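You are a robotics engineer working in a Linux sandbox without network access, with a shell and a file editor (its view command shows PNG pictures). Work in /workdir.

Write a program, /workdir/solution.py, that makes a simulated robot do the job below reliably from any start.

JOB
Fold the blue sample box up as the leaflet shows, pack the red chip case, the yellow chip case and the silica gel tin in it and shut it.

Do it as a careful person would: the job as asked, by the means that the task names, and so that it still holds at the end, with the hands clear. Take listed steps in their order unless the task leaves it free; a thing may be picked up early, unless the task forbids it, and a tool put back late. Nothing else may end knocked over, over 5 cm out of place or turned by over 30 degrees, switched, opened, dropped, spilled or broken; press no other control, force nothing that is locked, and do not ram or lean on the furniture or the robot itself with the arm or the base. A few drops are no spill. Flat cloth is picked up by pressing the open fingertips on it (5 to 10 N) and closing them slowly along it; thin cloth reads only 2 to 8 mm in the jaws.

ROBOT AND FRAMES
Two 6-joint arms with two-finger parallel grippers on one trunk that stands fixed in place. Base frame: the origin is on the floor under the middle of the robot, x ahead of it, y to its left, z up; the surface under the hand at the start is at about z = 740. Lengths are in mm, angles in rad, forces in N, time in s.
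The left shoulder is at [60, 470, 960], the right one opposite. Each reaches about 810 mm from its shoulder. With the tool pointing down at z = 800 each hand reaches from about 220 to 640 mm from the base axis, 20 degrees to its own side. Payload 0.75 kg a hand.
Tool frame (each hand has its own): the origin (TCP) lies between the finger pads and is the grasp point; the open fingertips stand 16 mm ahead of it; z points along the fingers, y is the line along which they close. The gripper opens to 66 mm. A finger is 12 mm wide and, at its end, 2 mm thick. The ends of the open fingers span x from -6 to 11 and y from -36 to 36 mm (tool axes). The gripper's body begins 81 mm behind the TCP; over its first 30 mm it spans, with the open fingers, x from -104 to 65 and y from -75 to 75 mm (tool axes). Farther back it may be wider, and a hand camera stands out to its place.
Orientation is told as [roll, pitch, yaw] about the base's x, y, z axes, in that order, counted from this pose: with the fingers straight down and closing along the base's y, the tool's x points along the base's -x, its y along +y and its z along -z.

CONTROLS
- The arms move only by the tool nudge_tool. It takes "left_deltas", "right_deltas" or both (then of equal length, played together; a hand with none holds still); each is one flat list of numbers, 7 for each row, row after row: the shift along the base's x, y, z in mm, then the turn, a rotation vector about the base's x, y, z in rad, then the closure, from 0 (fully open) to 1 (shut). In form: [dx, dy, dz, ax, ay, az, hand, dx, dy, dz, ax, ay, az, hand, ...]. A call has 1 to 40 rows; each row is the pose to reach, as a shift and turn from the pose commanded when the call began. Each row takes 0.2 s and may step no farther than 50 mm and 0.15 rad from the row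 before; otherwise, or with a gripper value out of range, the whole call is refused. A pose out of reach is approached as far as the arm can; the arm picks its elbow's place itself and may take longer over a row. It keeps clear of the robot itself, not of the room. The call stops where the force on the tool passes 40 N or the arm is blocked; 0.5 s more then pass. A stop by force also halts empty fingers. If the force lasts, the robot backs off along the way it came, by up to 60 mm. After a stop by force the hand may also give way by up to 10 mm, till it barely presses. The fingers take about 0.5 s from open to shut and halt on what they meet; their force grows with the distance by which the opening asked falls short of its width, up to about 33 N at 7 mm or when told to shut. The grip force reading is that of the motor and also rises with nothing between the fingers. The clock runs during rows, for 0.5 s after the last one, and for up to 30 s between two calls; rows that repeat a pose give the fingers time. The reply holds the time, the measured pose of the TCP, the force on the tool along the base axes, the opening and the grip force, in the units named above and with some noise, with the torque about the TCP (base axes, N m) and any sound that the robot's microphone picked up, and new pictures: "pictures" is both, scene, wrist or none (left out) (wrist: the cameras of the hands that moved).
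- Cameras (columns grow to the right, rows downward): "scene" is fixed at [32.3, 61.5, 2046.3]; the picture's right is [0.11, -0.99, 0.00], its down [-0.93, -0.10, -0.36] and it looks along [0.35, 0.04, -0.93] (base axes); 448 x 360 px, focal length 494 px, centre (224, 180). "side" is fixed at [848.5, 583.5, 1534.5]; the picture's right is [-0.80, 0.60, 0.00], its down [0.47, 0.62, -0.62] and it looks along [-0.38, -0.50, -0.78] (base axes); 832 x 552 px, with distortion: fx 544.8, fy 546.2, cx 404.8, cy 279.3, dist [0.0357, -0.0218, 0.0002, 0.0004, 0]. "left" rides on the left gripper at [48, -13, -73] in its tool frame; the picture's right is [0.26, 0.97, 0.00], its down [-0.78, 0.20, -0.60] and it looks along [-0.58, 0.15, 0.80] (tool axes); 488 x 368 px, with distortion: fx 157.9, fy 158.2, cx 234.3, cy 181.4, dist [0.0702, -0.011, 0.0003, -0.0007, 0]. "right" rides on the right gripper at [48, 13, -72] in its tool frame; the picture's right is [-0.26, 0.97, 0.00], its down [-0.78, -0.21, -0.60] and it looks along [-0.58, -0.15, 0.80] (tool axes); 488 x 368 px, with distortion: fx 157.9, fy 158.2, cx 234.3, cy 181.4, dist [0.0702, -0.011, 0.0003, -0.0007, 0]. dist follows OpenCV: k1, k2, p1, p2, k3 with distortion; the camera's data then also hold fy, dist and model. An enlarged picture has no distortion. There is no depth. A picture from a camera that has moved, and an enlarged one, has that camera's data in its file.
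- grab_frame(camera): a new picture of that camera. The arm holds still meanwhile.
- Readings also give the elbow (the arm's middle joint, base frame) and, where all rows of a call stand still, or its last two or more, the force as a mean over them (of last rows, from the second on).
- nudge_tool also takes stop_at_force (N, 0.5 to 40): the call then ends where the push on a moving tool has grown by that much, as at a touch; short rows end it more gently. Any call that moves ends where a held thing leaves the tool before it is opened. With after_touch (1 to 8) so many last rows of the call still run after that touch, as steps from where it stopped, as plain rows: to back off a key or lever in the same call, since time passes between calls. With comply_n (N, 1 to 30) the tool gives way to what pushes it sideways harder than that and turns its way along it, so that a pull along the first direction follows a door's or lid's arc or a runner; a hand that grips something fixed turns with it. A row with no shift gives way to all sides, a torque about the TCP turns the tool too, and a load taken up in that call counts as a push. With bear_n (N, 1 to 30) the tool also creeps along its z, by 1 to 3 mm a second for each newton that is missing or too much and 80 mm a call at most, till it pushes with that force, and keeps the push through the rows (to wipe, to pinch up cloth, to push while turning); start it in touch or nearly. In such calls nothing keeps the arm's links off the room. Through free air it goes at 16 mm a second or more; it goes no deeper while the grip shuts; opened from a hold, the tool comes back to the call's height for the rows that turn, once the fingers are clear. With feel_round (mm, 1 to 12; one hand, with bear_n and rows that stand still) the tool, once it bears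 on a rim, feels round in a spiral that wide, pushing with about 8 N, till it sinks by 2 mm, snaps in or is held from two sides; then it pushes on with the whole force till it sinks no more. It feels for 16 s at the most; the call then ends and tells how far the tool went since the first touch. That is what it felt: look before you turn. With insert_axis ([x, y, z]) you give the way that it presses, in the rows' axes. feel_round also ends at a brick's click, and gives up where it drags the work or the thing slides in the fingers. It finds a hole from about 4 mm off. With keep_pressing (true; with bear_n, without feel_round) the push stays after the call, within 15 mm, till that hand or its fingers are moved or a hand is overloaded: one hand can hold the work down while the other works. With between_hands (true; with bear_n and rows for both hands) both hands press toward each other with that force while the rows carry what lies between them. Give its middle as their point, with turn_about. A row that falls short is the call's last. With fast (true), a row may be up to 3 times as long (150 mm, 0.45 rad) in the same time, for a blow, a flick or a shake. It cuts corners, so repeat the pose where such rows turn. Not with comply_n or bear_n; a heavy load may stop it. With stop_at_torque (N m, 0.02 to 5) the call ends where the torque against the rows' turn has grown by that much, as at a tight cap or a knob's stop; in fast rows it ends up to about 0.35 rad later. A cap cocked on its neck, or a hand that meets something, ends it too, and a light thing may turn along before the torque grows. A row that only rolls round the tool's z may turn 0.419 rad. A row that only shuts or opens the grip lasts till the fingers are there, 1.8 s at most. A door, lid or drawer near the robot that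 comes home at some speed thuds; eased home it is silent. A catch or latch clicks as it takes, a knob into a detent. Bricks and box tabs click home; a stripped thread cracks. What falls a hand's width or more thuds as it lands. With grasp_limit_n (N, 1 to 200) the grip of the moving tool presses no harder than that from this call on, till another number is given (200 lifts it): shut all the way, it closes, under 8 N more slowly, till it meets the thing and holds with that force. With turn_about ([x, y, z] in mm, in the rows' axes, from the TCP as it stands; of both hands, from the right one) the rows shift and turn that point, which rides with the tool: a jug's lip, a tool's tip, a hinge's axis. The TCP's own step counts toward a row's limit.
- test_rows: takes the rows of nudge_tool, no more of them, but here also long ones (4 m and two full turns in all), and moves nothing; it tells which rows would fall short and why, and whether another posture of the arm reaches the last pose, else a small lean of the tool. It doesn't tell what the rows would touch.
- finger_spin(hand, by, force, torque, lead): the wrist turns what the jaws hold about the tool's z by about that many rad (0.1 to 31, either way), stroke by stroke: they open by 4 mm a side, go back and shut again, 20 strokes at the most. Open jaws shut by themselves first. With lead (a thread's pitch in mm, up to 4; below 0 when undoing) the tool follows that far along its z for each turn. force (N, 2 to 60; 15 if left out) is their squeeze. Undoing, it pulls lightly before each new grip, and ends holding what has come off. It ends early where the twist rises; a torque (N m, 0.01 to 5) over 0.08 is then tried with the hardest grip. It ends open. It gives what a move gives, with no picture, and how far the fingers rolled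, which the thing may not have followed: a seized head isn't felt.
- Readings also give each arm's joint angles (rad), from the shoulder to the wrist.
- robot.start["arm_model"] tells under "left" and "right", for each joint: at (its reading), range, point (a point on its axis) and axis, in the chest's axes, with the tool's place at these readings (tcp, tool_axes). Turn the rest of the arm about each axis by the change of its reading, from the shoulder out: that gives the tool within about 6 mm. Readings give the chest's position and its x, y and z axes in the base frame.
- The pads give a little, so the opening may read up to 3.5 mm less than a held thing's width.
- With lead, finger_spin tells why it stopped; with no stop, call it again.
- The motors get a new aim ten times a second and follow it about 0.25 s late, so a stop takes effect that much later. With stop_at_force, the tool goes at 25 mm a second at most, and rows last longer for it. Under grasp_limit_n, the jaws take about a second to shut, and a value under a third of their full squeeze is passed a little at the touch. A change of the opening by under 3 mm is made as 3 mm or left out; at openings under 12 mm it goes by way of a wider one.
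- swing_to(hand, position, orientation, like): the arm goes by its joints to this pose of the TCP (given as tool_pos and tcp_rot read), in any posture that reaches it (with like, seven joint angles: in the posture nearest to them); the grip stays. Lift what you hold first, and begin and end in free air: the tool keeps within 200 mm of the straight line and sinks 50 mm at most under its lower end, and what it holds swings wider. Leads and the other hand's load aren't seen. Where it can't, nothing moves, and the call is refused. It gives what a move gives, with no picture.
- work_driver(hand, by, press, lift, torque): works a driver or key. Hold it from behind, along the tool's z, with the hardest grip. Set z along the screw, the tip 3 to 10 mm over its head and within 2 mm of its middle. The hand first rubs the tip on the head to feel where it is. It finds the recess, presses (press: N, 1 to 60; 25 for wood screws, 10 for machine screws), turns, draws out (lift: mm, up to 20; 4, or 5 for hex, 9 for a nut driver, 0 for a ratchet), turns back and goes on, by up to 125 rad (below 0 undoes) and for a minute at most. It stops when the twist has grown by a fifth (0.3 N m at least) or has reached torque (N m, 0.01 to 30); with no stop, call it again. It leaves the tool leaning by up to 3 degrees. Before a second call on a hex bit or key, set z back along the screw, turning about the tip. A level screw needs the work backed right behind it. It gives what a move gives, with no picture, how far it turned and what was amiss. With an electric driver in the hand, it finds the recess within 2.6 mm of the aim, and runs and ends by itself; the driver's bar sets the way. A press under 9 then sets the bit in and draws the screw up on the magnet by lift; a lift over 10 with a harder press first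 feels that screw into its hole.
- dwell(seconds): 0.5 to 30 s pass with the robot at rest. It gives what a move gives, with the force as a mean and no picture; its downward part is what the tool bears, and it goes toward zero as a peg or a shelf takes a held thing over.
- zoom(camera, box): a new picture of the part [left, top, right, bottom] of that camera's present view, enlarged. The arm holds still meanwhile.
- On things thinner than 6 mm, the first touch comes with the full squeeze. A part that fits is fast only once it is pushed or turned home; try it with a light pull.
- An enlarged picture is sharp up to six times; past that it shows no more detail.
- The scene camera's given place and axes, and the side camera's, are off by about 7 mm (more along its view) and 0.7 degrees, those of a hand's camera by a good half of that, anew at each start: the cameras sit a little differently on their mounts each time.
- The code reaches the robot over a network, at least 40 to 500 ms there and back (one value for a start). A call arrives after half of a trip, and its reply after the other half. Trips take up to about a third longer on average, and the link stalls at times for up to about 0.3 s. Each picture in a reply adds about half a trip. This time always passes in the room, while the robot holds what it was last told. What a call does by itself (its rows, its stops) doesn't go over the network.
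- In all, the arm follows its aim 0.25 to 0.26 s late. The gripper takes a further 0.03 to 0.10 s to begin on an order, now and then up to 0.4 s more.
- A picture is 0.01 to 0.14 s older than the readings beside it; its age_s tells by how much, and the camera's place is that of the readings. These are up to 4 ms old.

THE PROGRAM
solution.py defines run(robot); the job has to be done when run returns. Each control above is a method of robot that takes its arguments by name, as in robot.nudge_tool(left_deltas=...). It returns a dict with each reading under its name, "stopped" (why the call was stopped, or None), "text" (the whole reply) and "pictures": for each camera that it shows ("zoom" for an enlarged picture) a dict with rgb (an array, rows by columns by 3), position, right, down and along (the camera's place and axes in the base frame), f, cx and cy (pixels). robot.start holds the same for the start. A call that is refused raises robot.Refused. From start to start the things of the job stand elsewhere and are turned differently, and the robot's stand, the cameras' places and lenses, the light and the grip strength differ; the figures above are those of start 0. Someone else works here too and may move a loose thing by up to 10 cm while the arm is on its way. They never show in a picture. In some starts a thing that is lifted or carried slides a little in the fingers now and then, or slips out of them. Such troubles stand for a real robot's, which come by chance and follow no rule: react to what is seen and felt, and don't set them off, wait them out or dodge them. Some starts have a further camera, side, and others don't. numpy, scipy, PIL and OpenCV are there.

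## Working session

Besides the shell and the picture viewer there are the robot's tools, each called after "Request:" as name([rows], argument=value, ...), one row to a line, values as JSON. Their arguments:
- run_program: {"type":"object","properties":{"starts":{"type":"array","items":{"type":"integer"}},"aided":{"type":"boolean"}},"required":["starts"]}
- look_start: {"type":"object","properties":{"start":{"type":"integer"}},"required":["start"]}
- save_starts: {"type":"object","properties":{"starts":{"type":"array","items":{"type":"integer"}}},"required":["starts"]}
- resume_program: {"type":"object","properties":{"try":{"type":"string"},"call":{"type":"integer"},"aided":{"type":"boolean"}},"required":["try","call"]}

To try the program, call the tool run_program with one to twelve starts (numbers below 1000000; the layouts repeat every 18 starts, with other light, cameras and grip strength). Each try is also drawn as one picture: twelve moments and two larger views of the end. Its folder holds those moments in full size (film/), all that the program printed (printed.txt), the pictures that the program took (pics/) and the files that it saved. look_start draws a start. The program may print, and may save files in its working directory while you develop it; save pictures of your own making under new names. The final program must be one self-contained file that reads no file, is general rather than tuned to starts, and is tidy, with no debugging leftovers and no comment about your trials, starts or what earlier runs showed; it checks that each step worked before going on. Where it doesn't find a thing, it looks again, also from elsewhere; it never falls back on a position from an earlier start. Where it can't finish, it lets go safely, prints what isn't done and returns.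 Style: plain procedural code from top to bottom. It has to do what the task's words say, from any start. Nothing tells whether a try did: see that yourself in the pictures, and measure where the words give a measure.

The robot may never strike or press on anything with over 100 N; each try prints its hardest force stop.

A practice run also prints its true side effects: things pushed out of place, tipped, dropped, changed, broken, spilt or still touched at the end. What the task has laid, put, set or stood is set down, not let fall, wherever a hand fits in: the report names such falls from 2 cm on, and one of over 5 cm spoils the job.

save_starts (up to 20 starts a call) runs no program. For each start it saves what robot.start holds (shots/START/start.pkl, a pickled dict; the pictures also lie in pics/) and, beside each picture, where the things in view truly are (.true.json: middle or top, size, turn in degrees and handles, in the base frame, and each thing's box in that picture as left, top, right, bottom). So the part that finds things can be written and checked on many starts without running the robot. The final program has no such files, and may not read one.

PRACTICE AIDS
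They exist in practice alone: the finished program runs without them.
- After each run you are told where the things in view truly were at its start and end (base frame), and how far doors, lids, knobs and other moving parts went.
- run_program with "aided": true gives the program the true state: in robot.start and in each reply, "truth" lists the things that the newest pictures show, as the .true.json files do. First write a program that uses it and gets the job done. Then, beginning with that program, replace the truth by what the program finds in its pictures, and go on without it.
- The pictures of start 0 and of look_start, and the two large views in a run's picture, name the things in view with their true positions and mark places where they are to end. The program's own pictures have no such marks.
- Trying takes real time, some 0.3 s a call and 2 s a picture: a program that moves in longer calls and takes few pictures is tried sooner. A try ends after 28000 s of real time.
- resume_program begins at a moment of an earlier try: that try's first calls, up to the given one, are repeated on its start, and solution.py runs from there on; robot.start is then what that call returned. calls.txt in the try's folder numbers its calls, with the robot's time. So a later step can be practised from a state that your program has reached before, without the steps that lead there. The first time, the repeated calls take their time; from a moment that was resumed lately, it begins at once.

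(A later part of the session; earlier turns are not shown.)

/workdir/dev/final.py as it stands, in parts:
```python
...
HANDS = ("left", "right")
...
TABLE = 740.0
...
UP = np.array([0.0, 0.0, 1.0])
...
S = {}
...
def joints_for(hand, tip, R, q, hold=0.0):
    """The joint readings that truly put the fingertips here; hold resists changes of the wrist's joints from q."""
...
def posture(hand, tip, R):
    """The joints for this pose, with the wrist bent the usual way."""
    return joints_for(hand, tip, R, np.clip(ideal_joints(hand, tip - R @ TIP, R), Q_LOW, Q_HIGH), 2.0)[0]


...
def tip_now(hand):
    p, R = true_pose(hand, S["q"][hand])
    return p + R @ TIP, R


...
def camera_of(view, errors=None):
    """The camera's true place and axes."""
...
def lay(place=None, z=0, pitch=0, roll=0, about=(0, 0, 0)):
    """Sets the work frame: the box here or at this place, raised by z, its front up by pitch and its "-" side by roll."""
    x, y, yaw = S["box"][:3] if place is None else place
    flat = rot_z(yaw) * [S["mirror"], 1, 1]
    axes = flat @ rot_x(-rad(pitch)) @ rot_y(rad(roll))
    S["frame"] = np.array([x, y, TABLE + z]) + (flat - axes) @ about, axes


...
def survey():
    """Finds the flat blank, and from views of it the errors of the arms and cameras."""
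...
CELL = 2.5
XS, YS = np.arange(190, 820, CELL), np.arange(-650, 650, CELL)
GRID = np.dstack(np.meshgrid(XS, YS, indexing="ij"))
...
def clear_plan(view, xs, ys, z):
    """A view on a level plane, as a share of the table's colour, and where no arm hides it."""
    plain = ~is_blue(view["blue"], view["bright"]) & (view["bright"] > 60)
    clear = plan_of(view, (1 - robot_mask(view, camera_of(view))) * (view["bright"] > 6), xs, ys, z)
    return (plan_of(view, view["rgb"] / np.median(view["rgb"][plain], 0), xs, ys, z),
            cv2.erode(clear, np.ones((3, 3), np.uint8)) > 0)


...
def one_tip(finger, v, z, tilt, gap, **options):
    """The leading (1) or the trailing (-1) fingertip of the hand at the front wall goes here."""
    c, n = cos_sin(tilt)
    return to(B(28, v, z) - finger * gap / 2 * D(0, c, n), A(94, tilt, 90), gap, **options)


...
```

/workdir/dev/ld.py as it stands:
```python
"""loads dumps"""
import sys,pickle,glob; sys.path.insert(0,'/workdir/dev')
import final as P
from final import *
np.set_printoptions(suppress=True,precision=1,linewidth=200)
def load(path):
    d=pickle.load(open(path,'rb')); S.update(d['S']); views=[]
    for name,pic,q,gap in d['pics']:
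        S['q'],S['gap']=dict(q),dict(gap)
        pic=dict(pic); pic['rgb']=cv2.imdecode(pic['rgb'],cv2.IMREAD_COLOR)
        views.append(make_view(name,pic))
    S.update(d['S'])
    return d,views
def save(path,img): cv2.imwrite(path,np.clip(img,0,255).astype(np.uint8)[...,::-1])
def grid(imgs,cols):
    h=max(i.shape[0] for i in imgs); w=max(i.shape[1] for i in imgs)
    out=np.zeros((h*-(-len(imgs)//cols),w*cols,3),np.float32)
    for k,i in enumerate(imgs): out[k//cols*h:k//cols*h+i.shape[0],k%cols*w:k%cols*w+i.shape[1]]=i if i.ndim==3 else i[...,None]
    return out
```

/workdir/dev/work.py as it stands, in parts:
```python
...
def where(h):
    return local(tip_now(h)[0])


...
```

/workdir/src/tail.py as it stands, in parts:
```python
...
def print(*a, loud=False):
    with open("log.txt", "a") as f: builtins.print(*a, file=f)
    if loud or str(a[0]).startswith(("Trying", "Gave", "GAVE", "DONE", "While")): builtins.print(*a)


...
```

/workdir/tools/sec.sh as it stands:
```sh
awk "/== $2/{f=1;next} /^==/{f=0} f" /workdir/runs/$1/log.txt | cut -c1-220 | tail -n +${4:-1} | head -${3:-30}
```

```bash
cd /workdir && echo s3; tools/sec.sh 054_start3 crease_sides 32; echo s4;  tools/sec.sh 054_start4 crease_sides 26 | grep -v 'e.*|.*\[.*|xxx'; echo s8;  tools/sec.sh 054_start8 crease_sides 14; echo s11;  tools/sec.sh 054_start11 crease_sides 12
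```

```text
s3
  c51 t118 | r [-2,110,6] e[-2,0,2] F[-9,2,24] g28.5 | (362,31,-146) 
  c53 t125 | l [2,-74,4] e[2,1,1] F[2,6,4] g65.9 | (362,32,-146) 
  c55 t128 | l [1,-74,4] e[1,1,2] F[1,-2,15] g52.5 | (362,32,-146) 
  c57 t136 | r [-278,277,223] e[0,1,-2] F[2,0,0] g65.9 | (363,32,-146) 
  c59 t139 | l [1,-75,23] e[1,0,-2] F[1,0,-2] g51.8 | (362,32,-146) tilt3 
  c61 t142 | l [1,-77,29] e[1,-2,-1] F[0,0,0] g51.8 | (380,-7,-140) tilt4 
  c63 t149 | l [-1,-75,79] e[-1,0,-1] F[-1,0,-2] g51.8 | r [-145,6,93] e[-1,1,0] F[-2,1,0] g39.7 | (380,-8,-138) tilt14 back+2
     STOP stopped in row 8 (left hand): the held thing left the tool; the commanded pose is now the measured one
Trying to crease the sides: stopped in row 8 (left hand): the held thing left the tool; the commanded pose is now the measured one. Looking again.
  c66 t155 | l [-9,-66,43] e[-4,8,13] F[1,-7,16] g40.3 | (384,-18,-140) tilt20 back+3 s--6 s+ 13
  c68 t156 | r [-107,9,69] e[0,0,0] F[-3,-1,9] g5.1 | (384,-18,-140) tilt20 
  c70 t159 | l [-5,-86,81] e[-3,0,-3] F[0,3,0] g64.0 | (384,-16,-140) tilt15 back+4 lid+3
  c72 t161 | r [-143,37,72] e[0,1,-1] F[2,1,-1] g26.2 | (366,-51,-133) tilt15 
 look5 t169 (372,-57,-133) s+ 2 | err 3.9,4.1,0.3  cpu2
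  c77 t180 | r [-2,110,5] e[-2,0,1] F[-5,-2,22] g28.8 | (372,-57,-133) 
  c79 t188 | l [2,-73,4] e[2,3,0] F[-2,8,5] g64.0 | (372,-57,-133) 
  c81 t191 | l [0,-73,4] e[0,2,1] F[-2,6,7] g51.8 | (372,-57,-133) 
  c83 t199 | r [-277,137,223] e[-1,-1,-2] F[1,1,0] g65.6 | (372,-56,-133) 
  c85 t202 | l [1,-74,27] e[1,1,1] F[-1,2,0] g51.8 | (373,-55,-132) tilt3 
  c87 t204 | l [0,-74,32] e[0,1,2] F[1,0,0] g51.8 | (382,-8,-139) tilt6 back+2 lid+2
  c89 t212 | l [1,-72,80] e[1,3,0] F[-1,3,-2] g51.8 | r [-144,5,92] e[0,-1,-2] F[0,1,1] g39.4 | (383,-9,-137) tilt14 
  c91 t215 | r [-106,3,79] e[-1,0,-5] F[1,0,-3] g1.9 | (382,-8,-137) tilt16 back+5 s- 5
  c93 t219 | l [97,-125,183] e[1,2,3] F[0,1,0] g59.8 | (380,-7,-137) tilt17 lid+4
  c95 t223 | r [-108,1,86] e[-1,1,-2] F[-1,0,-2] g1.9 | l [150,1,69] e[0,1,1] F[0,0,-1] g65.6 | (382,-11,-140) tilt8 back-2 s--2
  c97 t227 | l [104,2,50] e[-2,2,4] F[-2,-1,2] g2.2 | (382,-13,-140) tilt15 s--8 s+ 37
  c99 t232 | r [-80,-1,29] e[-1,-1,0] F[-2,-1,2] g1.9 | l [81,1,31] e[2,1,2] F[1,4,-1] g1.9 | (381,-10,-140) s- 94 s+ 89
  c101 t238 | r [-130,-1,79] e[0,-1,0] F[4,0,-1] g35.5 | l [131,1,79] e[1,1,0] F[0,-1,-1] g35.5 | (382,-10,-139) s- 47 s+ 45
 look6 t244 (382,-10,-139) s- 47 s+ 45 | err 3.5,4.2,-0.4  cpu1
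s4
  c35 t90 | r [-2,114,4] e[-2,4,0] F[0,7,22] g29.7 | (392,-34,144) 
  c37 t99 | l [-2,-69,5] e[-2,7,1] F[2,5,8] g65.8 | (392,-34,144) 
  c39 t104 | l [0,-71,5] e[0,4,2] F[3,1,11] g40.9 | (392,-34,144) 
Trying to crease the sides: the fingertips missed the slots. Looking again.
  c41 t106 | l [-1,-71,5] e[-1,0,0] F[-3,0,1] g39.5 | (392,-34,144) 
  c43 t108 | r [-2,113,4] e[-1,-1,1] F[0,-1,-1] g30.1 | (392,-34,144) 
  c45 t112 | l [0,-93,44] e[-1,0,0] F[4,0,0] g63.7 | (392,-34,144) 
  c47 t114 | r [5,126,46] e[0,-1,-1] F[0,-3,0] g53.5 | (392,-34,144) 
 look2 t119 (392,-34,144)  | err 5.0,2.6,0.1  cpu1
  c51 t127 | r [0,114,4] e[0,4,0] F[1,8,23] g29.7 | (392,-33,144) 
  c53 t135 | l [-2,-69,5] e[-2,7,1] F[1,4,12] g65.5 | (392,-33,144) 
  c55 t140 | l [0,-71,5] e[0,4,2] F[-2,1,10] g40.6 | (392,-33,144) 
Trying to crease the sides: the fingertips missed the slots. Looking again.
  c57 t142 | l [1,-70,7] e[1,1,2] F[-4,0,0] g39.5 | (392,-33,144) 
  c59 t145 | r [-1,113,4] e[-1,-1,1] F[0,-2,0] g29.7 | (392,-33,144) 
  c61 t148 | l [2,-93,46] e[0,0,0] F[2,0,0] g63.7 | (392,-33,144) 
  c63 t150 | r [6,127,46] e[0,0,-1] F[0,-3,0] g53.9 | (392,-33,144) 
 look3 t155 (392,-33,144)  | err 5.7,2.7,0.1  cpu1
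  c67 t163 | r [0,115,4] e[0,5,0] F[0,9,22] g29.7 | (392,-33,144) 
  c69 t171 | l [-2,-71,5] e[-2,5,1] F[-8,3,12] g65.5 | (393,-32,144) 
  c71 t180 | l [2,-75,3] e[2,0,0] F[4,0,9] g51.8 | (393,-32,144) 
  c73 t185 | r [100,323,224] e[0,0,-1] F[2,-1,-1] g65.8 | (393,-32,144) 
  c75 t188 | l [0,-75,22] e[0,0,-4] F[7,0,-2] g51.4 | (392,-32,145) tilt3 
  c77 t192 | l [2,-75,29] e[1,0,-1] F[-1,2,-2] g51.4 | (380,-9,-142) tilt6 
  c79 t200 | l [-1,-76,79] e[-1,-1,-1] F[-1,-2,-2] g51.4 | r [-146,5,94] e[-2,-1,1] F[-1,0,0] g41.6 | (381,-6,-136) tilt14 
  c81 t203 | r [-106,4,82] e[0,1,-1] F[0,0,-2] g1.8 | (380,-6,-137) tilt17 back+5 s- 4
s8
  c52 t129 | r [1,109,9] e[1,-1,5] F[-4,4,28] g30.2 | (390,52,-169) 
  c54 t137 | l [-2,-72,7] e[-2,4,3] F[-1,6,10] g66.0 | (390,52,-169) 
  c56 t140 | l [1,-76,5] e[1,-1,2] F[0,-1,11] g51.8 | (390,52,-169) 
  c59 t150 | r [-162,375,224] e[1,0,-1] F[2,0,0] g65.6 | (390,52,-169) 
  c61 t154 | l [0,-74,26] e[0,1,0] F[1,2,0] g51.5 | (389,50,-170) tilt3 
  c63 t157 | l [0,-77,29] e[0,-2,-1] F[0,-2,0] g51.5 | (388,-4,-143) tilt6 
  c65 t166 | l [-1,-76,79] e[-1,-1,-1] F[-1,0,0] g51.5 | r [-145,5,92] e[-1,-1,-1] F[-1,0,-1] g41.6 | (390,-2,-138) tilt14 
  c67 t169 | r [-106,2,82] e[0,-1,-1] F[-2,1,-2] g2.1 | (390,-2,-138) tilt16 back+4 s- 4
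  c69 t173 | l [94,-126,181] e[-2,1,0] F[0,1,0] g59.6 | (390,-2,-138) tilt17 back+5 lid+4
  c71 t178 | r [-107,1,87] e[1,1,-1] F[0,0,-1] g2.0 | l [151,-1,66] e[0,-1,-1] F[3,3,-2] g65.6 | (393,-5,-140) tilt8 back-2 s--2
  c73 t182 | l [102,0,48] e[-3,0,2] F[2,5,0] g2.6 | (391,-6,-140) tilt16 s--9 s+ 35
  c75 t188 | r [-80,1,31] e[0,1,2] F[-2,0,-1] g2.1 | l [81,2,32] e[1,2,3] F[-1,-1,0] g2.1 | (393,-5,-141) s- 92 s+ 89
  c77 t193 | r [-129,1,77] e[1,1,-2] F[3,0,-2] g36.1 | l [128,0,78] e[-1,0,-1] F[-2,-3,-1] g35.6 | (394,-4,-140) s- 47 s+ 46
 look5 t199 (394,-4,-140) s- 47 s+ 46 | err -5.7,-1.3,-0.3  cpu1
s11
  c132 t270 | l [2,-84,6] e[2,1,2] F[2,2,9] g65.9 | (472,279,22) 
  c134 t274 | l [2,-85,6] e[2,0,3] F[0,2,11] g41.8 | (472,279,22) 
Trying to crease the sides: the fingertips missed the slots. Looking again.
  c136 t276 | l [2,-86,6] e[0,-1,1] F[1,0,-1] g40.0 | (472,279,22) 
  c138 t277 | r [-399,-515,225] e[0,0,0] F[2,0,1] g65.9 | (472,279,22) 
  c140 t280 | l [3,-63,45] e[0,-1,0] F[1,-1,-2] g63.6 | (472,279,22) 
  c142 t283 | r [-403,-521,268] e[0,0,-1] F[2,1,1] g65.9 | (472,279,22) 
 look19 t291 (472,279,22)  | err 3.5,-6.3,0.2  cpu1
  c147 t303 | l [2,-85,5] e[2,0,1] F[3,3,10] g63.6 | (476,275,23) 
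  c149 t306 | l [1,-86,6] e[1,-1,3] F[1,-1,10] g41.8 | (476,275,23) 
Trying to crease the sides: the fingertips missed the slots. Looking again.
  c151 t309 | l [2,-86,6] e[0,0,0] F[0,0,0] g40.3 | (477,275,23) 
```

```bash
cd /workdir && cat > /tmp/bare.py <<'E'
import sys; sys.path.insert(0,'/workdir/dev')
from ld import *
d,views=load(glob.glob(f'/workdir/runs/{sys.argv[1]}/look_*survey.pkl')[0]); lay()
views=views[-8:]
ims=[]
for v in views:
    rgb,clear=clear_plan(v,XS,YS,TABLE)
    ims.append((rgb*150*np.where(clear,1,0.5)[...,None])[::-1,::-1])
ims=[ims[0],ims[1],ims[4],ims[5],np.maximum(ims[6],ims[7]),np.dstack([np.clip(S['bare']*4,0,255)[::-1,::-1]]*3)]
save('/tmp/a.png',grid(ims,2))
print([v['name'] for v in views])
E
python3 /tmp/bare.py 054_start11
```

```text
['right', 'left', 'scene', 'scene', 'right', 'left', 'scene', 'scene']
```

View /tmp/a.png

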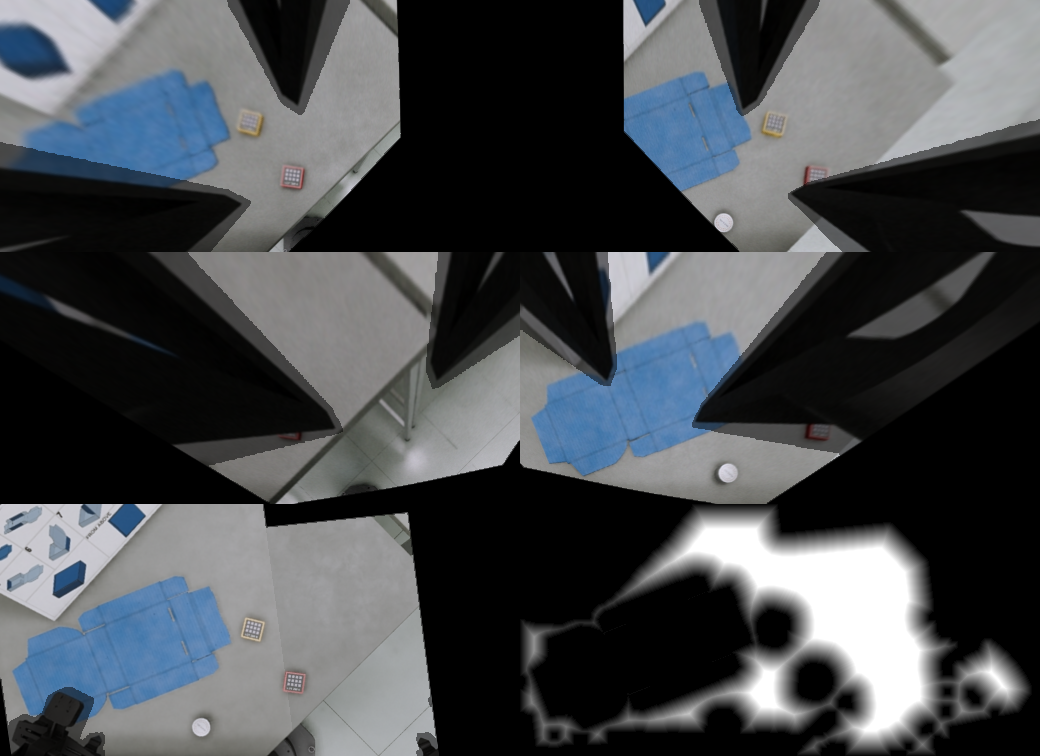

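```bash
cd /workdir && cat > /tmp/bare2.py <<'E'
import sys; sys.path.insert(0,'/workdir/dev')
from ld import *
ims=[]
for r in ['054_start11','053_start0','054_start3','054_start4','054_start8']:
    d,views=load(glob.glob(f'/workdir/runs/{r}/look_*survey.pkl')[0]); lay()
    views=views[-8:]
    seen=np.zeros(GRID.shape[:2],bool); worst=np.zeros(GRID.shape[:2]); tot=np.zeros(GRID.shape[:2]); cnt=np.zeros(GRID.shape[:2])
    for view in views:
        (rgb, clear), eye = clear_plan(view, XS, YS, TABLE), camera_of(view)[0]
        clear=cv2.erode(clear.astype(np.uint8),np.ones((11,11),np.uint8))>0
        slope = np.linalg.norm(np.gradient(cv2.GaussianBlur(np.log(rgb + 0.07), (0, 0), 2), CELL, axis=(0, 1)), axis=0).max(2)
        ok=clear & (np.linalg.norm(GRID - eye[:2], axis=2) < 1.2*(eye[2] - TABLE))
        seen|=ok; worst=np.maximum(worst,slope*ok); tot+=np.minimum(slope,0.01)*ok; cnt+=ok
    sc=np.maximum(*[clear_plan(v,XS,YS,TABLE)[0] for v in views[-2:]])*150
    for im in (sc,np.dstack([worst/0.009*255,worst/0.009*255,np.where(seen,worst/0.009*255,120)]),np.dstack([tot/np.maximum(cnt,1)/0.009*255]*3)):
        ims.append(im[::-1,::-1])
save('/tmp/a.png',grid(ims,3))
E
python3 /tmp/bare2.py
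```

```text
(no output)
```

View /tmp/a.png

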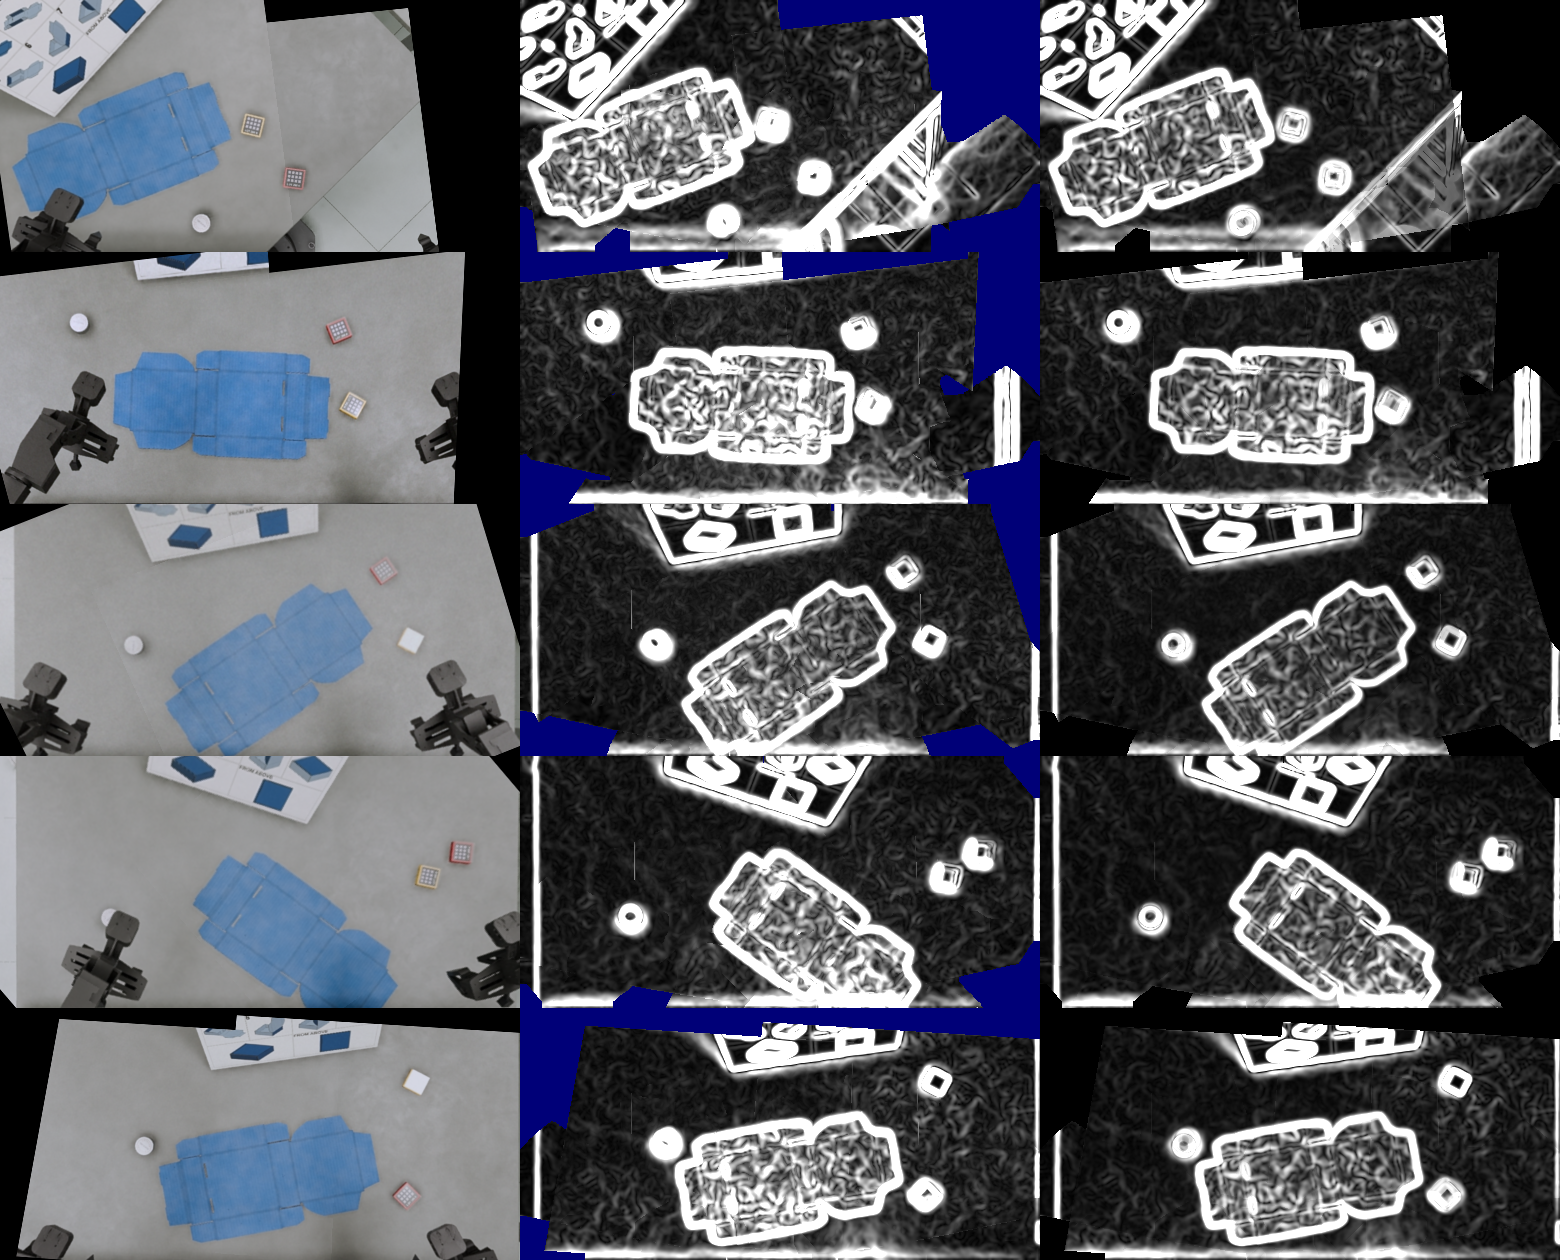

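```bash
cd /workdir && tail -9 runs/054_start8/log.txt | cut -c1-200; tail -8 runs/054_start4/log.txt | cut -c1-200; tail -12 runs/054_start8/calls.txt | cut -c1-260; ls runs/054_start8 runs/054_start8/film | head -60 | tr '\n' ' '
```

```text
  c201 t514 | l [20,-81,15] e[-8,2,-5] F[-1,2,-9] g26.2 | (427,7,-176) tilt3 in+119 back+3
  c203 t518 | l [20,-81,5] e[-8,2,-7] F[-4,-2,11] g26.9 | (427,6,-176) top+40 in+116
     STOP stopped in row 16 (left hand): the arm was blocked (hand on something outside); the commanded pose is now the measured one
Trying to roll the front wall over: stopped in row 16 (left hand): the arm was blocked (hand on something outside); the commanded pose is now the measured one. Looking again.
  c206 t524 | l [14,-92,20] e[-3,-3,-10] F[-1,-3,-1] g36.1 | (423,9,-173) top+70 in+90
  c208 t527 | r [-18,5,27] e[7,-13,18] F[1,-1,-2] g36.7 | (422,13,-173) in+85
  c210 t530 | l [19,-86,61] e[-3,-2,-4] F[-5,-7,0] g60.0 | (424,0,-174) fr+52 top+52 in+67 fe- 87
  c212 t533 | r [-12,7,97] e[11,-20,29] F[4,-3,-1] g61.0 | (424,0,-174) 
GAVE UP a place is out of the left hand's reach
  c217 t529 | l [22,-82,4] e[-6,1,-8] F[-2,-1,6] g24.5 | (420,0,-174) in+129
     STOP stopped in row 17 (left hand): the arm was blocked; the commanded pose is now the measured one
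Trying to roll the front wall over: stopped in row 17 (left hand): the arm was blocked; the commanded pose is now the measured one. Looking again.
  c220 t535 | l [14,-86,53] e[0,0,-2] F[-2,-1,-1] g51.8 | (416,1,-172) fr+52 top+42 in+77 fe- 86 fe+ 86
  c222 t538 | r [-23,5,32] e[5,-14,22] F[3,-2,-2] g36.8 | (416,1,-172) 
  c224 t540 | l [18,-80,88] e[-3,-2,-9] F[5,7,-1] g65.8 | (416,1,-172) 
  c226 t543 | r [-19,10,99] e[8,-18,28] F[3,-2,-2] g60.9 | (416,1,-172) 
GAVE UP a place is out of the left hand's reach
201 514.6 s grab_frame
202 518.4 s nudge_tool
203 518.6 s grab_frame
204 522.6 s nudge_tool
205 524.0 s nudge_tool
206 524.2 s grab_frame
207 527.0 s nudge_tool
208 527.1 s grab_frame
209 530.1 s nudge_tool
210 530.3 s grab_frame
211 533.1 s nudge_tool
212 533.2 s grab_frame
runs/054_start8: calls.txt cp_clear_away_red.pkl cp_clear_away_sil.pkl cp_clear_away_yel.pkl cp_crease_front.pkl cp_crease_sides.pkl cp_fold_back_ears.pkl cp_fold_front_ears.pkl cp_press_sides.pkl cp_roll_front.pkl film film.png log.txt look_01_survey.pkl look_02_notice_red.pkl look_03_notice_red.pkl look_04_clear_away_red.pkl look_05_crease_sides.pkl look_06_press_sides.pkl look_07_fold_front_ears.pkl look_08_fold_front_ears.pkl look_09_fold_back_ears.pkl look_10_crease_front.pkl look_11_roll_front.pkl pics printed.txt solution.py  runs/054_start8/film: 00_0s.png 01_109s.png 02_242s.png 03_298s.png 04_370s.png 05_409s.png 06_434s.png 07_481s.png 08_501s.png 09_515s.png 10_527s.png 11_533s.png 
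```

```bash
cd /workdir && cat > /tmp/dbg.py <<'E'
import sys; sys.path.insert(0,'/workdir/dev')
from ld import *
d,views=load('/workdir/runs/054_start8/look_11_roll_front.pkl')
for h in HANDS:
    print(h,np.degrees(S['q'][h]),tip_now(h)[0], tip_now(h)[1][:,2])
h='left'; p,R=tip_now(h); q=S['q'][h]
for z in range(0,101,20):
    q,miss=joints_for(h,p+z*UP,R,q,8.0); print(np.degrees(q),miss)
d=pickle.load(open('/workdir/runs/054_start8/cp_roll_front.pkl','rb')); S.update(d['S']); lay()
for h,w in (('left',one_tip(1,-205,25,42,0)),('left',one_tip(1,-100,70,5,36)),('left',one_tip(1,-48,8,0,66))):
    print(np.degrees(posture(h,w['p'],w['R'])))
d=pickle.load(open('/workdir/runs/053_start0/cp_roll_front.pkl','rb')); S.update(d['S']); lay()
for h,w in (('right',one_tip(1,-205,25,42,0)),('right',one_tip(1,-100,70,5,36)),('right',one_tip(1,-48,8,0,66))):
    print(np.degrees(posture(h,w['p'],w['R'])))
E
python3 /tmp/dbg.py
```

```text
left [43.9 64.8 30.2  2.4 99.4 44.4] [435.5  84.4 801.2] [-0.2  0.2 -1. ]
right [ 44.6  35.8  85.8  35.8  35.8 116.3] [409.5 -10.2 836.5] [ 0.1  0.6 -0.8]
[43.9 64.8 30.2  2.4 99.4 44.4] 0.0
[ 43.9  63.9  28.2   2.4 102.2  44.5] 0.06389241517067656
[ 43.9  63.6  24.9   2.5 105.7  44.6] 0.12403599589058327
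[ 43.9  64.1  19.9   2.5 109.9  44.7] 0.28189523734164723
[ 43.9  65.9  17.2   2.6 115.2  44.9] 23.87694598804954
[ 43.9  68.2  17.2   2.7 121.9  45.2] 65.01428435333378
[ 16.7  36.1 107.7  66.8  43.9 -36.1]
[40.  40.2 75.2  5.1 61.  37.9]
[44.2 53.8 61.   0.7 64.6 44.2]
[ 19.1  35.  110.5  70.3  42.5 -34.6]
[42.3 39.1 76.9  5.4 59.9 43.4]
[46.5 52.8 62.6  1.1 63.7 49.7]
```

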